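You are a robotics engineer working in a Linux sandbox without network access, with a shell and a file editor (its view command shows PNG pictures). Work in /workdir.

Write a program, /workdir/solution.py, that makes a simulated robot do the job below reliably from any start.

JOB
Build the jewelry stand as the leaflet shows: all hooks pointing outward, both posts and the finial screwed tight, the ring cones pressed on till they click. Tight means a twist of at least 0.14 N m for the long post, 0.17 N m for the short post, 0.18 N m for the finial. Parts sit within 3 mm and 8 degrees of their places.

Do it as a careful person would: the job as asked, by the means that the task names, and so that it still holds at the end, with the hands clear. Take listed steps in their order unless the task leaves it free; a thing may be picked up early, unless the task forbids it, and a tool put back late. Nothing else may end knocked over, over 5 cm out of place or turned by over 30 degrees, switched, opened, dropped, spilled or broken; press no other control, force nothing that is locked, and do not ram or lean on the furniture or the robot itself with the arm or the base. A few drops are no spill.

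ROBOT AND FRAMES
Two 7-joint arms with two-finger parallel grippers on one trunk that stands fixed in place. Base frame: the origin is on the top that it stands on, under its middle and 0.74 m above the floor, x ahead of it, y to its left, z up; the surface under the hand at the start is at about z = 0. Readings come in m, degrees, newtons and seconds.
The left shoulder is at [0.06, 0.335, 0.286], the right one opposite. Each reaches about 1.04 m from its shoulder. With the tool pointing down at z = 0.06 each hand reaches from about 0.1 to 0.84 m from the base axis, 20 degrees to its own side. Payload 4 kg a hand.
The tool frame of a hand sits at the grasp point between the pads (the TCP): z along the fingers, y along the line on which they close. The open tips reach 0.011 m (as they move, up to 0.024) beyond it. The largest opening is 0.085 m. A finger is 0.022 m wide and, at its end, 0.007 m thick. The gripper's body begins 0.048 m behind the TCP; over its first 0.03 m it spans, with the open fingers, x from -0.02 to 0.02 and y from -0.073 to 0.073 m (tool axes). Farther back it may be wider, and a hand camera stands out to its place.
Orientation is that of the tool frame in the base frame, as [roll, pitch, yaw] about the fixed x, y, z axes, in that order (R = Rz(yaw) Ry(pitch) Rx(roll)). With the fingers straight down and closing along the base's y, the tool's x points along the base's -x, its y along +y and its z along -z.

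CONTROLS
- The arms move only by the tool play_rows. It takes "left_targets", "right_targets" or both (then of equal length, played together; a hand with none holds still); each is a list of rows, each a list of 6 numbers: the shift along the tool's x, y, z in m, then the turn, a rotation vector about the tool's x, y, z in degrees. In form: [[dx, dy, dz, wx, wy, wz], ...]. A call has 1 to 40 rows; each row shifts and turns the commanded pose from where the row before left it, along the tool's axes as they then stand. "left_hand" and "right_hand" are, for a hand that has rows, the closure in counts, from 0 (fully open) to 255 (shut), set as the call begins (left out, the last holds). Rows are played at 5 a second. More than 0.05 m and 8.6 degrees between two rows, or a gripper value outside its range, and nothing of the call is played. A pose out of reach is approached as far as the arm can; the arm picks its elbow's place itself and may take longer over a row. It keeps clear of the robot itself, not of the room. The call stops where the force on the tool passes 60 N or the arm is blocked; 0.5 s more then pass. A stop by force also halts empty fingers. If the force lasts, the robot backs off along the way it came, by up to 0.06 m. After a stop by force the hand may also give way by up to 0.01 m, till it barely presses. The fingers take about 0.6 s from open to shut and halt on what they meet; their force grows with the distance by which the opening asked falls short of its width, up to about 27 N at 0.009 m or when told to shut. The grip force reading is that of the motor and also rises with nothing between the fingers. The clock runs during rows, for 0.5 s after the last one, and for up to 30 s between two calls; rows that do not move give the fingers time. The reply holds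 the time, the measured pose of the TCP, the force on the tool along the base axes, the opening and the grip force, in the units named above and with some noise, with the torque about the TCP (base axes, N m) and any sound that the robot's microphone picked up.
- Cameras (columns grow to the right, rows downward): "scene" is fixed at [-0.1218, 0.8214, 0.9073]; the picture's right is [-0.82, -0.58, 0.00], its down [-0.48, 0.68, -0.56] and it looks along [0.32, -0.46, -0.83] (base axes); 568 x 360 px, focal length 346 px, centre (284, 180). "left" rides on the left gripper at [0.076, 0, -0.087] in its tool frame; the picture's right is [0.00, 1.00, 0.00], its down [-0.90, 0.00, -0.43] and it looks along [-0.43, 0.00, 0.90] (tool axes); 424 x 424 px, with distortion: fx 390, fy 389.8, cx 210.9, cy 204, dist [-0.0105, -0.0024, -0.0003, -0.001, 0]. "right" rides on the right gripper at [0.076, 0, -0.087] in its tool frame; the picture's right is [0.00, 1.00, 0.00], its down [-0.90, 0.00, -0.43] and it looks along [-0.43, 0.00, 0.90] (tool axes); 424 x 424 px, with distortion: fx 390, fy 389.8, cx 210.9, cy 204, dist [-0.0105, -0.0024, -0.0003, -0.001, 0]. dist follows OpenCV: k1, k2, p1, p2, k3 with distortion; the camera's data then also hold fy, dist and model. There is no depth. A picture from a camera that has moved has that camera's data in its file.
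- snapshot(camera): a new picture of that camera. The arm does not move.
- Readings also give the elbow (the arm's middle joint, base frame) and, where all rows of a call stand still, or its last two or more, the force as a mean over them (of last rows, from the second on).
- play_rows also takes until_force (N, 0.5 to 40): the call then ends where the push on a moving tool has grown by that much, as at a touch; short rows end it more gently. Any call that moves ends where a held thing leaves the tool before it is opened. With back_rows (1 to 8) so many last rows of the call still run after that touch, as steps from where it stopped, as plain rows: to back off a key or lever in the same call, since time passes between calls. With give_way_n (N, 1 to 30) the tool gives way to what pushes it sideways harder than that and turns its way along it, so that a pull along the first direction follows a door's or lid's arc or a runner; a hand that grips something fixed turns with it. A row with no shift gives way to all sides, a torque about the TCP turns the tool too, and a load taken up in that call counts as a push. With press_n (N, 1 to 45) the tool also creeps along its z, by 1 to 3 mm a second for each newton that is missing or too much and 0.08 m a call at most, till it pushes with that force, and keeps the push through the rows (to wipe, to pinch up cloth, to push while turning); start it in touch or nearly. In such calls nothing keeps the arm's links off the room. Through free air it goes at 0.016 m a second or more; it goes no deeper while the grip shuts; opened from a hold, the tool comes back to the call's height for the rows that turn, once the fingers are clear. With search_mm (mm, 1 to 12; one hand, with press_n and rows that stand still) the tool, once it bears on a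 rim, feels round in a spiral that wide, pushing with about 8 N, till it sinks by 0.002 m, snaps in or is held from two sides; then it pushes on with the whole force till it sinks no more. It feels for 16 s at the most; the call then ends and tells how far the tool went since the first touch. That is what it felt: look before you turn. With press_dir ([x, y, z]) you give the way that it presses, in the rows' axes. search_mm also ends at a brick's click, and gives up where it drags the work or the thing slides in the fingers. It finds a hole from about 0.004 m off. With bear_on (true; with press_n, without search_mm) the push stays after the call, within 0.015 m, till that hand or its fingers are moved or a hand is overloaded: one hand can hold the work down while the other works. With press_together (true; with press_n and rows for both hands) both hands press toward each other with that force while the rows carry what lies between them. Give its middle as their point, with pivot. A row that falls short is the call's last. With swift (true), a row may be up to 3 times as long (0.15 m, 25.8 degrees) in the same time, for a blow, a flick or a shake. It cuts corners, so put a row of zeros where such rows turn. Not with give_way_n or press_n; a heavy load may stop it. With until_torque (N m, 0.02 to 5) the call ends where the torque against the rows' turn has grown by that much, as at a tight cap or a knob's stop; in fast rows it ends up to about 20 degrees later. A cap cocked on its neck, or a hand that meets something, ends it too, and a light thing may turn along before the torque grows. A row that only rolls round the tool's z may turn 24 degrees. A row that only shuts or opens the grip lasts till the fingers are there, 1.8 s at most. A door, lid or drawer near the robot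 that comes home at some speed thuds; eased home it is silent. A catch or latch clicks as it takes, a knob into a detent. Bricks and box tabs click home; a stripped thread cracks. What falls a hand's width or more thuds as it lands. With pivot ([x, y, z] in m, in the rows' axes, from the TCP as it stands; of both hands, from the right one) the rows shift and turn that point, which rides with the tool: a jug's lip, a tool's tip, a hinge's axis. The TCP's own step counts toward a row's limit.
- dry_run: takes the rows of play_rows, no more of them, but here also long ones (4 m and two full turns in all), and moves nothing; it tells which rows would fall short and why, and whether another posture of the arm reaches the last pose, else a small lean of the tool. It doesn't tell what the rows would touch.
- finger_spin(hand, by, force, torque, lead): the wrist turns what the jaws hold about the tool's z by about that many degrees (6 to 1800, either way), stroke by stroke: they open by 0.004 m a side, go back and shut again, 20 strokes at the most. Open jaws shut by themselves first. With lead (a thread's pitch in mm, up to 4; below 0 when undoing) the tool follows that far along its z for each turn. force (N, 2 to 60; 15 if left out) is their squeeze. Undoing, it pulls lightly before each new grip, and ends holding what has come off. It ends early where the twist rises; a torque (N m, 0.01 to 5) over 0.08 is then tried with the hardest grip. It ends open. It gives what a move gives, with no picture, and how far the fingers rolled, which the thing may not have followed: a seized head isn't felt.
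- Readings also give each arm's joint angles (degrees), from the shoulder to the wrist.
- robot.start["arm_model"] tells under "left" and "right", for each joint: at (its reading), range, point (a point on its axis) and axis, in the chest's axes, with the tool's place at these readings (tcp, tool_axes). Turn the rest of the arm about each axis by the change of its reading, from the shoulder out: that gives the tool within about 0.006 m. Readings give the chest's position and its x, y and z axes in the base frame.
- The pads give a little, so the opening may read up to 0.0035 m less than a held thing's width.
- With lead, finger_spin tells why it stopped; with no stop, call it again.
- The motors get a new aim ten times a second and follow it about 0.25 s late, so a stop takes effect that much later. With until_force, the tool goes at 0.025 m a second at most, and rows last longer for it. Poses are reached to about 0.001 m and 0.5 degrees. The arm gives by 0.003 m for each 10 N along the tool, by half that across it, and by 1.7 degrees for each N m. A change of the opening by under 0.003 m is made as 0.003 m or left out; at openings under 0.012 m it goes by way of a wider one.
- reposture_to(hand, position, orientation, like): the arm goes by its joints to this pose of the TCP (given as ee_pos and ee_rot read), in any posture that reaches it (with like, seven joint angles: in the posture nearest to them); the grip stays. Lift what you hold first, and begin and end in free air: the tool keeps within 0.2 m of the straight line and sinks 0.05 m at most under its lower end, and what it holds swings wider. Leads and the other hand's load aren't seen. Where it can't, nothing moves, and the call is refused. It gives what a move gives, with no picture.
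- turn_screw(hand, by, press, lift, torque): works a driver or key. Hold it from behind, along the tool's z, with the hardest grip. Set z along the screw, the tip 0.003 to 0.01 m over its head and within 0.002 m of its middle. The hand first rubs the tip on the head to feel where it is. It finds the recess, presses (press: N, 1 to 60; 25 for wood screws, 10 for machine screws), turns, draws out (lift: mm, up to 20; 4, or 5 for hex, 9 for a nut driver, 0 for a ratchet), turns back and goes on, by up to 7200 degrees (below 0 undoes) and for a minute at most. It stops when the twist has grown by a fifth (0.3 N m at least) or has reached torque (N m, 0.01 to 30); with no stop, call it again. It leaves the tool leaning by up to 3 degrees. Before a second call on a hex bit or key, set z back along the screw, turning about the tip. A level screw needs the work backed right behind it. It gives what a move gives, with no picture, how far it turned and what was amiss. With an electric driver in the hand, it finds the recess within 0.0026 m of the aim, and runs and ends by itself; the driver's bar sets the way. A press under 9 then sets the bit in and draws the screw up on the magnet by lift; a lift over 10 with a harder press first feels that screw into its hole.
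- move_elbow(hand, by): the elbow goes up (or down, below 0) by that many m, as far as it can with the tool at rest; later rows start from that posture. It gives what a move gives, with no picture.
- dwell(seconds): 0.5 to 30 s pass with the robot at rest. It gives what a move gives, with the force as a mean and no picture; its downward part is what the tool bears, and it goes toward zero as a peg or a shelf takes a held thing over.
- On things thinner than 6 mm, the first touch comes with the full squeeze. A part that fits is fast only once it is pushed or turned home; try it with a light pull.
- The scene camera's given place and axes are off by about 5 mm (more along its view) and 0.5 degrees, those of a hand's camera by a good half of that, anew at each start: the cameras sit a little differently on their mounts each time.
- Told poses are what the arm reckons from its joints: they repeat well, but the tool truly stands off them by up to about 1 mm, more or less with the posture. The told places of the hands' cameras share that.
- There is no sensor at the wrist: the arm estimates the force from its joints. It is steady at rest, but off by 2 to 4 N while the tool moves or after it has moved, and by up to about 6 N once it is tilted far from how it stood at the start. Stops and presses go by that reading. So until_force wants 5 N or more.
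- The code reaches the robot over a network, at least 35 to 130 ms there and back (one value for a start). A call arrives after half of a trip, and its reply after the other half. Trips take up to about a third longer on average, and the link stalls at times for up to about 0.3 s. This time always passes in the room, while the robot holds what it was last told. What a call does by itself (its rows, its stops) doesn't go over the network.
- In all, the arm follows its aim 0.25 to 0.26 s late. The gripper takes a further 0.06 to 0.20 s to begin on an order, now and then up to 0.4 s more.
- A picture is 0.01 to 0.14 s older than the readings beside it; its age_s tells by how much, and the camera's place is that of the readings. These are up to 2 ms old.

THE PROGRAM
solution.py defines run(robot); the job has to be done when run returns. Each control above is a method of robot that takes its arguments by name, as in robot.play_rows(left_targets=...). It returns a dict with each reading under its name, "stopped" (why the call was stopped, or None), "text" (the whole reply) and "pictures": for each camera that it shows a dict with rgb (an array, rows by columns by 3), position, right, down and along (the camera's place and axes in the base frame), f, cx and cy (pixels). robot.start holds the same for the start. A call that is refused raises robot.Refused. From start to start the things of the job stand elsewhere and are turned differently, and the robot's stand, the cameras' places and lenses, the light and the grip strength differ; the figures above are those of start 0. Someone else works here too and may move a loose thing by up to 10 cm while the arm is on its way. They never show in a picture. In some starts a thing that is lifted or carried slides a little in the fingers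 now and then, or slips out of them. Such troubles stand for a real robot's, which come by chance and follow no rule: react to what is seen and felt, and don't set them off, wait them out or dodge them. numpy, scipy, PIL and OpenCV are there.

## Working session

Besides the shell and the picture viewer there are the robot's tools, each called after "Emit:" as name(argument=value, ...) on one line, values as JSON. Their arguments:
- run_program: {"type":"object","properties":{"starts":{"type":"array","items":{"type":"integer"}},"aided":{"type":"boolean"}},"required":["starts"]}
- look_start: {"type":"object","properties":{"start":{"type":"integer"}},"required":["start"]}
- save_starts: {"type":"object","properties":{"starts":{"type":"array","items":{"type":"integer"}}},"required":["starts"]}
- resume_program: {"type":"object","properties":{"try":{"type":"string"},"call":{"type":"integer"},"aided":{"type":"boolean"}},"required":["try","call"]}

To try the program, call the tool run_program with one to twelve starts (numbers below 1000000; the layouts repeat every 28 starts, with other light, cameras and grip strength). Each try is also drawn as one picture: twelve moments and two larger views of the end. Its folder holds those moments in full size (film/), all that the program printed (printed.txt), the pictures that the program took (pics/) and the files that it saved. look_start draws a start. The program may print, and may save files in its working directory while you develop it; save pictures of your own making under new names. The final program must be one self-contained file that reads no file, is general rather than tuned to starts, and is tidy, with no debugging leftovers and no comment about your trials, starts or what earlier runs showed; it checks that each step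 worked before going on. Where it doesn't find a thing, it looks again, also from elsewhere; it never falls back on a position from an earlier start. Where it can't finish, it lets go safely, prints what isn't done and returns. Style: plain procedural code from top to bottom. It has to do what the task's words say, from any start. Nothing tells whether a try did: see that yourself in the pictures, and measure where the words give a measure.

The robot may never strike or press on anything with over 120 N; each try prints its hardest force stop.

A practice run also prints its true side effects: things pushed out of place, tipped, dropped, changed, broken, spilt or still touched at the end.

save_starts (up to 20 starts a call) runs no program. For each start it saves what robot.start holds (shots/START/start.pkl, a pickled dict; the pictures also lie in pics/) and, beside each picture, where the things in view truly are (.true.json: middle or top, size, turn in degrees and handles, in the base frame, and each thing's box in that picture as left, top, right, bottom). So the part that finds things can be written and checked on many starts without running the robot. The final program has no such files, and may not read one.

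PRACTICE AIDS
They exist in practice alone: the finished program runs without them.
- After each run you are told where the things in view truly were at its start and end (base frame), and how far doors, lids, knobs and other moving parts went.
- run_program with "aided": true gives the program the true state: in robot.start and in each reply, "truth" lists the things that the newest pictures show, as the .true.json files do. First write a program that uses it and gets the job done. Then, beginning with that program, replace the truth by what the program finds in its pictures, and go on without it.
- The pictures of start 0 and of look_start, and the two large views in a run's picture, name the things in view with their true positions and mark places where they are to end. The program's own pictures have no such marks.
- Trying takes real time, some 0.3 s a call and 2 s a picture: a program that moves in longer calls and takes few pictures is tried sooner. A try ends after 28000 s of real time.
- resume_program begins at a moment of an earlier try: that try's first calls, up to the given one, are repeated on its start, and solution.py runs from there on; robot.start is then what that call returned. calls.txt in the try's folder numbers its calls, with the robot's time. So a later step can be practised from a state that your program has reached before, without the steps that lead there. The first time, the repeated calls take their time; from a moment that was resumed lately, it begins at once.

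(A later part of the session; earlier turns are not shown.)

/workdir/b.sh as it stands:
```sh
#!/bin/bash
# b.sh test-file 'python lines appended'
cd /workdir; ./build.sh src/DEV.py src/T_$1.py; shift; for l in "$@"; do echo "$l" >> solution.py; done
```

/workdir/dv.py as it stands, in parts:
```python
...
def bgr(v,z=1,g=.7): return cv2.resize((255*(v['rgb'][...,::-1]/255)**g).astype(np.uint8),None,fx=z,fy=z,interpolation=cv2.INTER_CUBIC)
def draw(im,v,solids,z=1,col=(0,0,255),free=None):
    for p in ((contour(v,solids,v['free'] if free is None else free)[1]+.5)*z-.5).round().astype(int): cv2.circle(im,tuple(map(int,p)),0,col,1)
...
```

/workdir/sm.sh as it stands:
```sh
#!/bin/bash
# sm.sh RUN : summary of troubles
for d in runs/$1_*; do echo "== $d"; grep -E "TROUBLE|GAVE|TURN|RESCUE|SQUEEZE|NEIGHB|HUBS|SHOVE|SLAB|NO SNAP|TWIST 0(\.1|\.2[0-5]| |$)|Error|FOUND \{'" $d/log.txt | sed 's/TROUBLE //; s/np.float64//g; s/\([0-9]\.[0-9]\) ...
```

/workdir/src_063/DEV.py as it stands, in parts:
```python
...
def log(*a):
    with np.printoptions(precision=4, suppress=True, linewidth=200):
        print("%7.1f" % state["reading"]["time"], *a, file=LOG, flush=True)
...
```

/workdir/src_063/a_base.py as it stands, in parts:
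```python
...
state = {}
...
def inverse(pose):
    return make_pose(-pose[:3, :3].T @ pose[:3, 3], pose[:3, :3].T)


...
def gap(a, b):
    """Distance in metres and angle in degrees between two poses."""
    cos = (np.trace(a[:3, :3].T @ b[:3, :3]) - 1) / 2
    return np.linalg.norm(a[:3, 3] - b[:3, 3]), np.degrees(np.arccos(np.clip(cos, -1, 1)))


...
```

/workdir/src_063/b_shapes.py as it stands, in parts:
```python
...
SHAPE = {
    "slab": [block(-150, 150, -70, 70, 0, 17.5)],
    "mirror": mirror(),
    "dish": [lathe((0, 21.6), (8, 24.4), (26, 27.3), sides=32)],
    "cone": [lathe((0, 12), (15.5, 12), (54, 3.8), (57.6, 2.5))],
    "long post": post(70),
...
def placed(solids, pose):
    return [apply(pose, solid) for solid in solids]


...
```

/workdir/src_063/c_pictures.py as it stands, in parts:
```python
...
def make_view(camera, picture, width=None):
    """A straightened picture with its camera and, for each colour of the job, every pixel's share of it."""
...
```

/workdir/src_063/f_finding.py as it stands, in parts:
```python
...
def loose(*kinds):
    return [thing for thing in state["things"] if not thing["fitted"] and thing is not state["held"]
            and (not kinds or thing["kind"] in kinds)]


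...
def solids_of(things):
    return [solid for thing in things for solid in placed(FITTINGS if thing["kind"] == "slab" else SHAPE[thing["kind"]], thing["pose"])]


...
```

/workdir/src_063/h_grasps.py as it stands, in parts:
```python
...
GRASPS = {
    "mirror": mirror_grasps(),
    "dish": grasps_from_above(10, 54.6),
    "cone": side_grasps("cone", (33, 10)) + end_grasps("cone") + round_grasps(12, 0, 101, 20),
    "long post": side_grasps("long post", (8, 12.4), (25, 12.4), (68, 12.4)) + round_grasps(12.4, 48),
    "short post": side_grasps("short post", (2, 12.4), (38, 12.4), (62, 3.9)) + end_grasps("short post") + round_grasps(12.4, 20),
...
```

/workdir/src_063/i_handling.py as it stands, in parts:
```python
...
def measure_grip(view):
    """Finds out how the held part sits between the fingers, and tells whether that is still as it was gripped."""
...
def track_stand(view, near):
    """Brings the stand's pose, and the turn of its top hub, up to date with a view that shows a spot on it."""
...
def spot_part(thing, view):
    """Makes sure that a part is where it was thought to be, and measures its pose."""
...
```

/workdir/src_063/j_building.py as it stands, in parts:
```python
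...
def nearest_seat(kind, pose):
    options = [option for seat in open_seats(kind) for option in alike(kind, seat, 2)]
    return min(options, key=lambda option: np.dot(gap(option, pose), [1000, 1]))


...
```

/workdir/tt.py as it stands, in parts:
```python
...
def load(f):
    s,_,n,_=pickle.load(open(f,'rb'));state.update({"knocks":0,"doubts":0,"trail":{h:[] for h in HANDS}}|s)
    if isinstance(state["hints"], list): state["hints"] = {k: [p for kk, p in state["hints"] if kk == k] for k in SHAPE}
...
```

View /workdir/tmp/m.png

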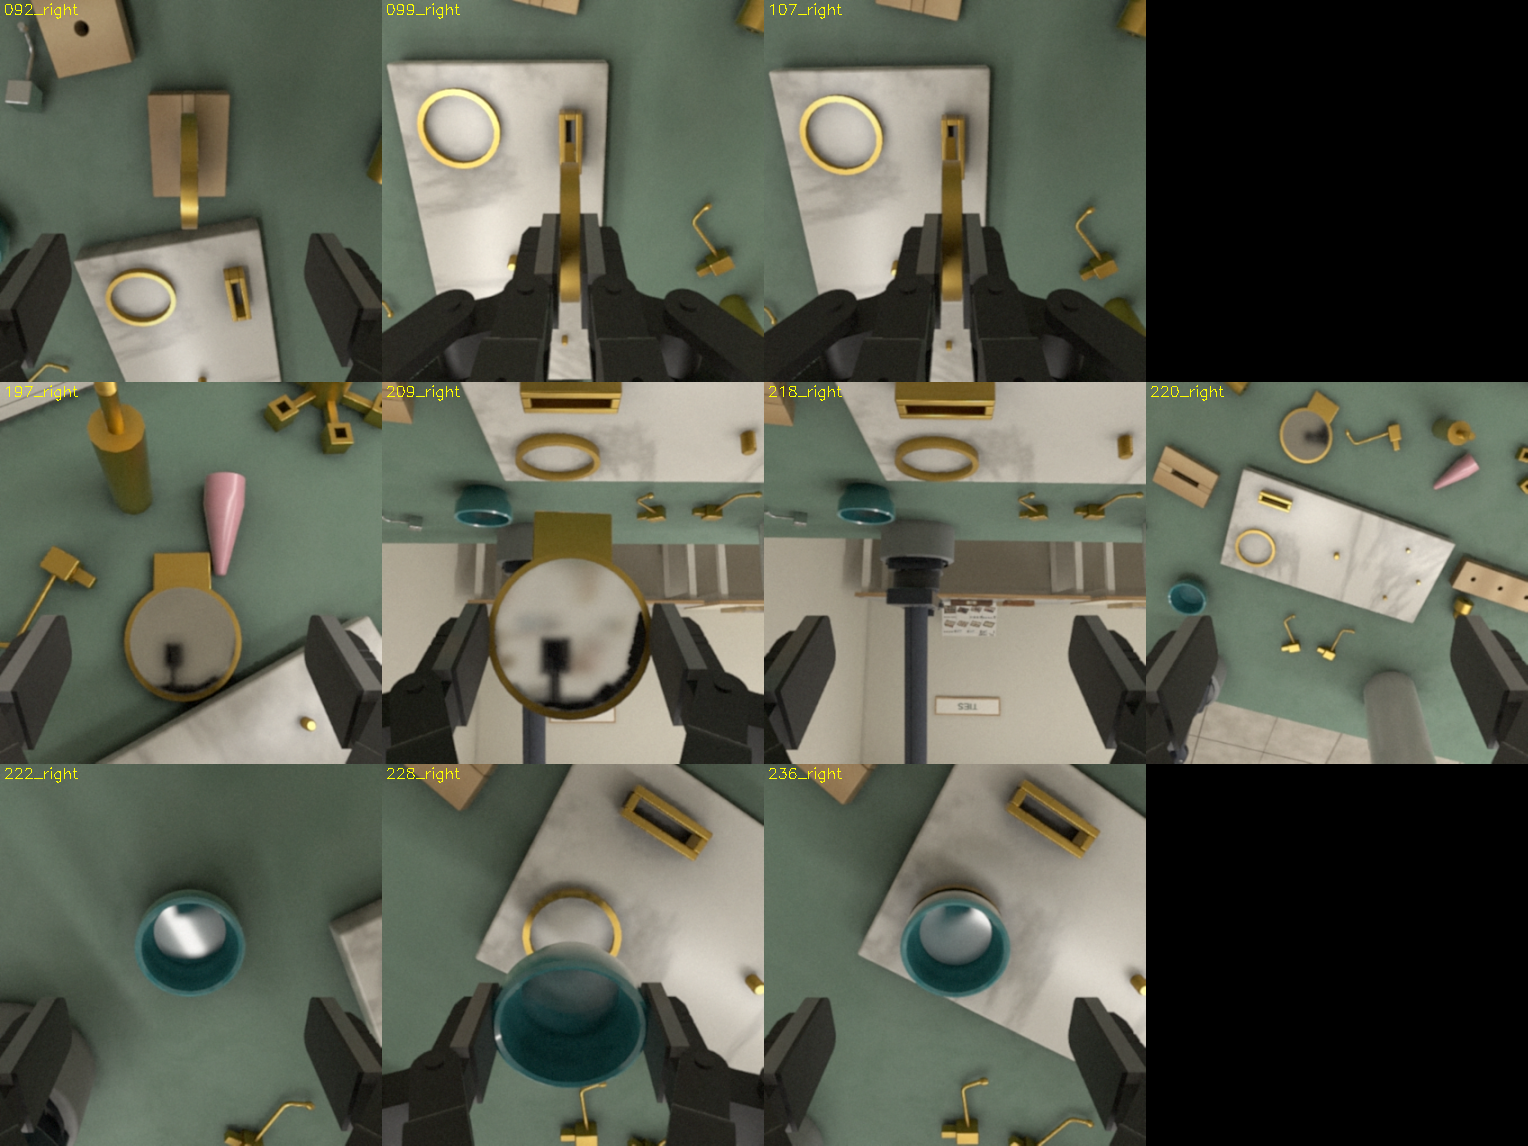

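```bash
cd /workdir && cat > t75.py <<'EOF'
import glob,re,sys
for f in sorted(sum([glob.glob(f'runs/{p}_start*/log.txt') for p in sys.argv[1:]],[])):
    L=open(f).read().split('\n'); out=[]; on=False
    for l in L:
        if 'grip mirror' in l: on=True; out.append('\n     G'+l.split('mirror')[1]) if out else out.append('G'+l.split('mirror')[1]); last=None
        elif on and ' at [' in l:
            v=[round(1000*float(x),1) for x in re.findall(r'-?\d+\.\d*(?:e-?\d+)?',l.split('at')[1])]
            if v!=last: out.append(str(v))
            last=v
        elif on and 'search' in l: out.append('S')
        elif on and 'sits mirror' in l: out.append('sits'+l.split('mirror')[1][:22]); on=False
        elif 'CHECKPOINT dish' in l: break
    s=' '.join(out)
    if out and ('S' in s or '\n' in s): print(f[5:-8],s)
    elif out: print(f[14:-8],out[1],end='; ')
EOF
python t75.py '03[0-9]' '04[0-9]' '05[0-9]' '060' | cut -c1-1500; ./b.sh a '_unf=unfinished
def unfinished(): return [k for k in _unf() if k in ("mirror",)] if state["reading"]["time"]<260 else []
def inspect_stand(): pass
def leave(): pass'
```

```text
23 [0.0, -0.2, 0.5]; 24 [-0.3, -0.2, 0.1]; 26 [-0.3, 1.0, 0.3]; 27 [0.3, -0.2, 0.5]; 46 [-0.3, 0.3, 0.3]; 47 [-0.2, -0.1, 0.1]; 48 [-0.3, 0.1, 0.3]; 53 [0.0, 0.4, -0.1]; 56 [-0.0, -0.1, 0.1]; 57 [0.3, -0.2, 0.5]; 58 [0.5, 1.1, -0.1]; 59 [0.3, -0.5, 0.2]; 60 [0.2, -0.1, 0.1]; 61 [0.8, 0.2, 0.9]; 62 [0.1, -0.1, 0.3]; 031_start63 G 0.7673 [ 0.0001 -0.      0.0002] 0.0352 [0.1, 0.7, 6.2] S [1.0, 0.4, 6.2] S [1.2, 0.8, 6.2] 
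     G 0.9733 [-0.001  -0.0001  0.0069] 0.3381 [0.1, -0.1, -1.3] sits 0.8593 stuck 0.8696 [
75 [0.5, 0.4, 1.1]; 76 [0.4, 0.0, 0.6]; 032_start64 G 0.6985 [-0.0051 -0.      0.009 ] 4.76 [0.9, 0.4, 25.7] S [1.2, -1.1, 22.9] 
     G 0.9379 [ 0.0042 -0.0001  0.0099] 0.3841 [1.2, -0.2, 13.1] S [-0.8, -5.4, 8.8] S [-0.0, -9.8, 1.3] sits 0.7929 stuck 0.8552 [
66 [0.2, -0.2, 0.2]; 67 [0.5, 0.1, 0.2]; 68 [0.0, -0.4, -0.5]; 69 [0.3, -0.2, -0.0]; 70 [0.2, -0.8, 1.0]; 71 [-0.2, -0.1, -0.1]; 72 [0.6, 0.6, 0.6]; 73 [0.1, -0.4, 0.2]; 74 [-0.5, -0.1, 0.8]; 77 [0.1, -0.4, 0.1]; 64 [0.0, -1.1, 0.7]; 1004 [0.2, -0.1, 0.3]; 1009 [0.6, -0.2, -0.7]; 1012 [0.9, 0.8, -0.4]; 1016 [-0.4, -0.3, 1.0]; 1018 [0.5, -0.3, 0.9]; 1019 [0.4, -0.2, 0.4]; 1039 [0.4, 0.4, -0.0]; 1057 [0.1, 0.2, 0.4]; 1065 [0.2, -0.0, -0.5]; 1071 [-0.1, -0.4, 0.5]; 1073 [-0.1, 0.1, 0.8]; 65 [-0.9, -0.3, 0.0]; 1120 [0.2, 0.4, 0.4]; 1122 [0.6, 0.4, -0.3]; 1125 [0.2, -0.3, -0.3]; 1126 [-0.1, 0.0, 0.6]; 1130 [0.1, 0.1, 0.1]; 1132 [-0.1, 0.2, 0.3]; 1133 [-0.5, -0.2, 0.7]; 1134 [-0.1, -0.1, -0.5]; 1135 [-0.3, -0.0, 0.8]; 1136 [0.2, -0.1, 0.4]; 1137 [0.4, -0.5, 0.3]; 1138 [-0.1, 0.1, 0.6]; 1123 [-0.2, 0.1, 0.2]; 1127 [0.5, 0.4, 0.7]; 1131 [0.2, -0.2, 0.8]; 1139 [0.1, -0.5, 0.3]; 1140 [0.2, -0.2, 1.0]; 1141 [-0.1, -0.2, -0.1]; 1142 [-0.4, 0.3, -0.4]; 1143 [0.4, 0.1, 0.4]; 1144 [-0.8, -0.2, 0.5]; 1145 [0.5, 0.0, -0.1]; 1146 [0.4, 0.7, 0.3]; 1147 [0.4, 0.1, -0.0]; 1148 [0.5, -0.2, 0.8]; 1150 [-0.9, 0.1, -1.1]; 1153 [-0.3, -0.4, 0.2]; 1156 [0.3, 0.1, 0.9]; 1160 [1.2, -0.2, 0.5]; 1162 [0.2, -0.2, 0.2]; 1165 [-0.1, 0.1, 0.3]; 1166 [0.3, 0.8, 1.2]; 1169 [-0.3, -0.2, 0.5]; 1171 [0.1, 0.3, 0.7]; 1172 [0.9, -0.7, 0.3]; 1174 [0.5, 0.1, -0.4]; 1149 [0.6, -0.1, 1.3]; 1151 [0.0, -0.5, 0.1]; 1155 [0.0, 0.1, 0.7]; 1157 [0.1, 0.4, -0.4]; 1158 [0.2, 0.3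, 0.6]; 1159 [-0.6, 0.3, 0.4]; 1161 [0.0, 0.2, 0.8]
     G 0.9171 [ 0.0004 -0.     -0.0006] 0.4149 [-0.2, -0.3, 12.7] S [3.8, -3.7, 10.2] S [4.3, -3.3, 8.4] 
     G 0.8111 [ 0.0004  0.     -0.    ] 0.2329 [0.9, 0.5, 9.1] S [-3.2, -3.3, 7.0] S [-1.1, -2.3, -0.8] sits 0.3071 stuck 0.7579 [ 
     G 0.9463 [-0.0001  0.     -0.0001] 0.0609 [-0.2, -0.3, 14.4] S [-0.1, -3.5, 1.1] sits 0.6833 stuck 0.6933 [
2236 [0.1, -0.9, -0.0]; 2237 [0.4, 0.2, 0.4]; 3014 [0.2, -0.4, 0.4]; 4023 [-0.8, -0.5, 1.1]; 
2315 solution.py
```

Emit:
run_program(starts=[2802,2810], aided=true)

```text
start 2802: the program ran to its end; ended at 221 s after 88 calls; force stops 1, the hardest at 66 N; side effects: none; picture: runs/064_start2802/film.png
truly, at the start (base frame, m): marble slab middle [0.285, -0.148, 0.016], turned -90.0 degrees; earring dish middle [0.146, 0.033, 0.013], turned -146.0 degrees; two-sided mirror middle [0.318, 0.07, 0.041], turned -101.0 degrees; six-way hub middle [0.495, -0.368, 0.013], turned -84.0 degrees; long hook middle [0.442, -0.141, 0.007], turned 123.0 degrees; long hook middle [0.172, -0.574, 0.007], turned -71.0 degrees; long hook middle [0.512, -0.481, 0.007], turned -128.0 degrees; long hook middle [0.161, -0.376, 0.007], turned -158.0 degrees; four-way hub middle [0.5, 0.172, 0.013], turned 76.0 degrees; short hook middle [0.155, 0.308, 0.007], turned 79.0 degrees; ring cone middle [0.406, -0.273, 0.008], turned 98.0 degrees; ring cone middle [0.149, -0.344, 0.008], turned -69.0 degrees; ring cone middle [0.246, -0.554, 0.008], turned -38.0 degrees; long post middle [0.482, -0.217, 0.054], turned -85.0 degrees; short post middle [0.458, 0.057, 0.013], turned 69.0 degrees; finial middle [0.258, -0.361, 0.014], turned -174.0 degrees
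truly, at the end (base frame, m): marble slab middle [0.285, -0.148, 0.016], turned -90.0 degrees; earring dish middle [0.146, 0.033, 0.013], turned -146.0 degrees; two-sided mirror middle [0.331, -0.048, 0.059], turned -90.0 degrees; six-way hub middle [0.495, -0.368, 0.013], turned -84.0 degrees; long hook middle [0.125, -0.125, 0.007], turned 32.0 degrees; long hook middle [0.442, -0.141, 0.007], turned 123.0 degrees; long hook middle [0.136, -0.2, 0.007], turned -9.0 degrees; long hook middle [0.172, -0.574, 0.007], turned -71.0 degrees; long hook middle [0.512, -0.481, 0.007], turned -128.0 degrees; long hook middle [0.229, -0.685, 0.005], turned -119.0 degrees; four-way hub middle [0.5, 0.172, 0.013], turned 76.0 degrees; short hook middle [0.155, 0.308, 0.007], turned 79.0 degrees; ring cone middle [0.406, -0.273, 0.008], turned 98.0 degrees; ring cone middle [0.117, -0.367, 0.008], turned -177.0 degrees; ring cone middle [0.246, -0.554, 0.008], turned -38.0 degrees; long post middle [0.482, -0.217, 0.054], turned -85.0 degrees
[] 221 270 190 MB

start 2810: the program ran to its end; ended at 182 s after 75 calls; force stops 0; side effects: none; picture: runs/064_start2810/film.png
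truly, at the start (base frame, m): marble slab middle [0.24, 0.0, 0.016], turned -90.0 degrees; earring dish middle [0.536, 0.275, 0.013], turned -109.0 degrees; two-sided mirror middle [0.216, 0.224, 0.041], turned -81.0 degrees; six-way hub middle [0.416, -0.305, 0.013], turned -85.0 degrees; long hook middle [0.454, 0.114, 0.007], turned 75.0 degrees; long hook middle [0.304, -0.335, 0.007], turned -84.0 degrees; long hook middle [0.116, -0.109, 0.007], turned -8.0 degrees; long hook middle [0.193, -0.241, 0.007], turned 113.0 degrees; long hook middle [0.24, -0.502, 0.007], turned -105.0 degrees; long hook middle [0.182, -0.391, 0.007], turned 121.0 degrees; four-way hub middle [0.415, 0.215, 0.013], turned -90.0 degrees; short hook middle [-0.007, 0.237, 0.007], turned -45.0 degrees; short hook middle [0.358, 0.133, 0.007], turned -67.0 degrees; short hook middle [0.123, 0.169, 0.007], turned -160.0 degrees; short hook middle [0.21, 0.535, 0.007], turned -17.0 degrees; ring cone middle [0.4, -0.015, 0.008], turned -47.0 degrees
truly, at the end (base frame, m): marble slab middle [0.24, 0.0, 0.016], turned -90.0 degrees; earring dish middle [0.536, 0.275, 0.013], turned -109.0 degrees; two-sided mirror middle [0.286, 0.1, 0.059], turned -90.0 degrees; six-way hub middle [0.416, -0.305, 0.013], turned -85.0 degrees; long hook middle [0.454, 0.114, 0.007], turned 75.0 degrees; long hook middle [0.116, -0.109, 0.007], turned -8.0 degrees; long hook middle [0.24, -0.502, 0.007], turned -105.0 degrees; long hook middle [0.182, -0.391, 0.007], turned 121.0 degrees; four-way hub middle [0.415, 0.215, 0.013], turned -90.0 degrees; short hook middle [-0.007, 0.237, 0.007], turned -45.0 degrees; short hook middle [0.358, 0.133, 0.007], turned -67.0 degrees; short hook middle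 [0.123, 0.169, 0.007], turned -160.0 degrees; short hook middle [0.21, 0.535, 0.007], turned -17.0 degrees; ring cone middle [0.4, -0.015, 0.008], turned -47.0 degrees; ring cone middle [0.39, -0.19, 0.008], turned 131.0 degrees; long post middle [0.408, -0.066, 0.054], turned -86.0 degrees
[] 182 202 190 MB
```

```bash
cd /workdir && W=600 ./sm.sh 064; grep -B4 -A5 "limit" runs/064_start2802/log.txt | cut -c1-210; grep -A22 "spot mirror" runs/064_start2802/log.txt | grep -v CHECKP | uniq -f1 | cut -c1-150; grep "sits mirror" runs/064*/log.txt; grep -A30 "spot mirror" runs/060_start2233/log.txt | grep -v CHECKP | uniq -f1 | cut -c1-150 | head -14
```

```text
== runs/064_start2802
116 NEIGHBOUR long hook | 155 RESCUE cone [ 0.1 -0.3  0.0] 75.1 | 171 cone was not gripped well | 171 RESCUE cone [ 0.1 -0.3  0.0] 126.4 | 186 cone is not where it was | 221 HUBS [] | 

== runs/064_start2810
92 RESCUE finial [0.1 0.0 0.0] 354.5 | 142 finial was not gripped well | 142 RESCUE finial [0.112  0.0 0.0] 23.6 | 150 finial is not where it was | 181 HUBS [] | 

  161.3   #62 picture 23 right
  161.3 spot cone 0.973 1.0 [ 0.1383 -0.317   0.0148]
  165.3   #63 play_r r {'hand': 48} [0.1509, -0.341, 0.05] F [-1.1, -1.2, 0.6] w 0.0691  
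  167.4   #64 play_r r {'uforce': 10} [0.1526, -0.3411, 0.0199] F [-1.2, -2.2, 3.2] w 0.0691  
  168.7   #65 play_r r {'hand': 255} [0.1552, -0.3379, 0.0263] F [-0.8, -2.6, 3.5] w 0.0124  ['stops so far: 1, the hardest at 66 N', 'stopped in row 1 (right hand): the force on the tool passed its limit at 66
  168.7 gripped 0.0124 0.0593 [-0.0004 -0.0015 -0.0077]
  169.9   #66 play_r r {'hand': 48} [0.1547, -0.3383, 0.0259] F [-0.9, -3.6, 0.9] w 0.0691  ['stops so far: 1, the hardest at 66 N']
  171.7   #67 play_r r  [0.1546, -0.338, 0.0858] F [-0.8, -4.5, -2.0] w 0.0691  ['stops so far: 1, the hardest at 66 N']
  171.7 TROUBLE the cone was not gripped well
  171.7 CHECKPOINT mirror 67
  195.6 spot mirror 0.9786 1.0 [0.3183 0.0706 0.    ]
  199.2   #74 play_r l {'hand': 201} [0.3177, 0.0707, 0.1073] F [0.5, 0.7, -0.6] w 0.0184  ['stops so far: 1, the hardest at 66 N']
  201.4   #75 play_r l {'uforce': 10} [0.3181, 0.0705, 0.0786] F [-1.0, -0.1, 2.0] w 0.0184  ['stops so far: 1, the hardest at 66 N']
  202.4   #76 play_r l {'hand': 255} [0.3182, 0.0705, 0.0784] F [-1.5, -0.5, 0.2] w 0.0081  ['stops so far: 1, the hardest at 66 N']
  202.4 gripped 0.0081 0.008 [ 0.0001 -0.0002 -0.0006]
  205.3   #77 play_r l {'uforce': 14} [0.3185, 0.0705, 0.1386] F [0.0, 0.9, -0.1] w 0.0081  ['stops so far: 1, the hardest at 66 N']
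  207.2   #78 repost l  [0.3313, -0.0487, 0.1568] F [-0.3, 0.0, -0.4] w 0.0081 0.0 ['stops so far: 1, the hardest at 66 N']
  207.2   #79 picture 26 left
  207.2 stand 0.9107 [-0.0006  0.0004 -0.0004] -0.0281
  207.2 grip mirror 0.9296 [ 0.0006 -0.0001 -0.0004] 0.1167
  208.6   #80 play_r l  [0.3311, -0.0474, 0.1241] F [-0.8, 0.8, -0.2] w 0.0081  ['stops so far: 1, the hardest at 66 N']
  209.9   #81 play_r l {'uforce': 8} [0.3305, -0.0469, 0.1148] F [-0.7, -0.7, 0.1] w 0.0081  ['stops so far: 1, the hardest at 66 N']
  213.8   #82 play_r l {'uforce': 7} [0.3318, -0.0479, 0.0962] F [-0.3, -0.6, 0.6] w 0.0081  ['stops so far: 1, the hardest at 66 N', 'stopped in row 
  213.8 at [ 0.0003 -0.0008 -0.0002]
  214.8   #83 play_r l {'hand': 201} [0.3318, -0.048, 0.0961] F [-0.1, -0.9, 0.2] w 0.0181  ['stops so far: 1, the hardest at 66 N']
  216.5   #84 play_r l  [0.3307, -0.0481, 0.1571] F [-1.4, -0.2, 1.0] w 0.0181  ['stops so far: 1, the hardest at 66 N']
  218.0   #85 play_r l {'hand': 0} [0.3308, -0.0479, 0.1564] F [-1.1, 0.4, 1.0] w 0.0853  ['stops so far: 1, the hardest at 66 N']
  218.0   #86 picture 27 left
runs/064_start2802/log.txt:  221.0 sits mirror 0.7656 stuck 0.7695 [ 0.0014 -0.0002  0.0019] 2.79
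runs/064_start2810/log.txt:  181.7 sits mirror 0.7451 stuck 0.4931 [ 0.0009 -0.      0.0039] 0.9903
  128.2 spot mirror 0.9819 1.0 [0.3527 0.101  0.0002]
  133.2   #49 play_r r {'hand': 201} [0.3528, 0.1053, 0.1088] F [0.9, 1.2, 1.2] w 0.0181  
  135.5   #50 play_r r {'uforce': 10} [0.3526, 0.1053, 0.0789] F [-1.1, 0.3, -2.3] w 0.0181  
  136.5   #51 play_r r {'hand': 255} [0.3526, 0.1053, 0.0792] F [-1.2, 0.2, -2.1] w 0.008  
  136.5 gripped 0.008 0.008 [-0.0005  0.0002 -0.0002]
  139.5   #52 play_r r {'uforce': 14} [0.3527, 0.1056, 0.1389] F [-0.7, 0.1, -0.7] w 0.008  
  143.1   #53 repost r  [0.1734, -0.1634, 0.1572] F [0.6, 1.1, -1.5] w 0.008 5.0 
  143.1   #54 picture 21 right
  143.1 stand 0.9517 [ 0.0013 -0.0002  0.0002] -0.2173
  143.1 grip mirror 0.8971 [ 0.0057 -0.      0.0129] 4.9038
  146.4   #55 play_r r  [0.1745, -0.1687, 0.1386] F [0.3, 0.6, -0.6] w 0.008  
  147.8   #56 play_r r {'uforce': 8} [0.1751, -0.1683, 0.1282] F [-1.7, 1.0, 0.2] w 0.008  
  149.8   #57 play_r r {'uforce': 7} [0.1748, -0.1687, 0.1254] F [-0.9, -0.1, 0.7] w 0.008  ['stopped in row 6 (right hand): FORCE; ']
  149.8 at [-0.0002 -0.0005  0.0145]
```

```bash
cd /workdir && export OMP_NUM_THREADS=1 OPENBLAS_NUM_THREADS=1; cat runs/063_start2802/pics/099_right.json | cut -c1-500; cat > t76.py <<'EOF'
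exec(open('tt.py').read())
from PIL import Image
load('runs/064_start2802/c0067.pkl')
def pic(n,w):
    p=json.load(open(f'runs/063_start2802/pics/{n}_right.json')); p['rgb']=np.array(Image.open(f'runs/063_start2802/pics/{n}_right.png').convert('RGB'))
    return make_view('right',p,w)
m=loose('mirror')[0]; v=pic('092',0.085); os.environ['V']='1'
spot_part(m,v); print(v['tool'],m['pose'])
g=min(GRASPS['mirror'],key=lambda g:gap(m['pose']@g['tool'],v['tool'])[1])
ims=[]
im=bgr(v,3); draw(im,v,solids_of([m]),3); ims.append(im[300:1100,480:800])
state['held']=m; m.update(hand='right',grasp=g,grip=inverse(g['tool']),width=.008)
for n in ('099','107','114'):
    v=pic(n,0.008); m['pose']=v['tool']@m['grip']; nom=v['tool']@inverse(g['tool'])
    seat=nearest_seat('mirror',m['pose']); track_stand(v,seat[:3,3]); print(measure_grip(v),v['tool'][:3,3], nearest_seat('mirror',m['pose'])[:3,3])
    im=bgr(v,3); draw(im,v,placed(SHAPE['mirror'],nom),3,(255,0,0)); draw(im,v,solids_of([m]),3); draw(im,v,solids_of([state['slab']]),3,(0,255,0)); ims.append(im[300:1100,480:800])
cv2.imwrite('tmp/m.png',np.hstack(ims))
EOF
python t76.py
```

```text
{"position": [0.3322, 0.0265, 0.2443], "right": [1.0, -0.0009, 0.0032], "down": [-0.0022, -0.9047, 0.426], "along": [0.0025, -0.426, -0.9047], "f": 390.0, "cx": 210.9, "cy": 204.0, "fy": 389.8, "dist": [-0.0105, -0.0024, -0.0003, -0.001, 0], "model": "radial", "age_s": 0.086}
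spot mirror 0.9245061935051893 1.0 [0.3177 0.0714 0.    ]
[[ 0.2043  0.9789  0.0019  0.3173]
 [ 0.9789 -0.2043  0.0033  0.0712]
 [ 0.0036  0.0012 -1.      0.1379]
 [ 0.      0.      0.      1.    ]] [[ 0.2097 -0.9778  0.0009  0.3177]
 [ 0.9778  0.2097 -0.0001  0.0714]
 [-0.      0.0009  1.      0.    ]
 [ 0.      0.      0.      1.    ]]
stand 0.8615023474178404 [-0.0009 -0.0001  0.0001] -0.0974362754802927
grip mirror 0.6226415094339622 [-0.0003 -0.0002  0.0259] 0.2694287910037804
False [ 0.3303 -0.049   0.1569] [ 0.3307 -0.0479  0.0184]
stand 0.8483290488431876 [-0.0004 -0.0003  0.0001] 0.012328671897027344
grip mirror 0.75625 [-0.     -0.      0.0001] 0.14216995630568058
True [ 0.3293 -0.0468  0.1558] [ 0.3303 -0.0482  0.0184]
stand 0.8497536945812808 [-0.0018  0.0005  0.0002] 0.3431268731637511
grip mirror 0.6305732484076433 [-0.0001  0.0002  0.0003] 0.2194840760973452
True [ 0.3291 -0.0503  0.1548] [ 0.3284 -0.0477  0.0184]
```

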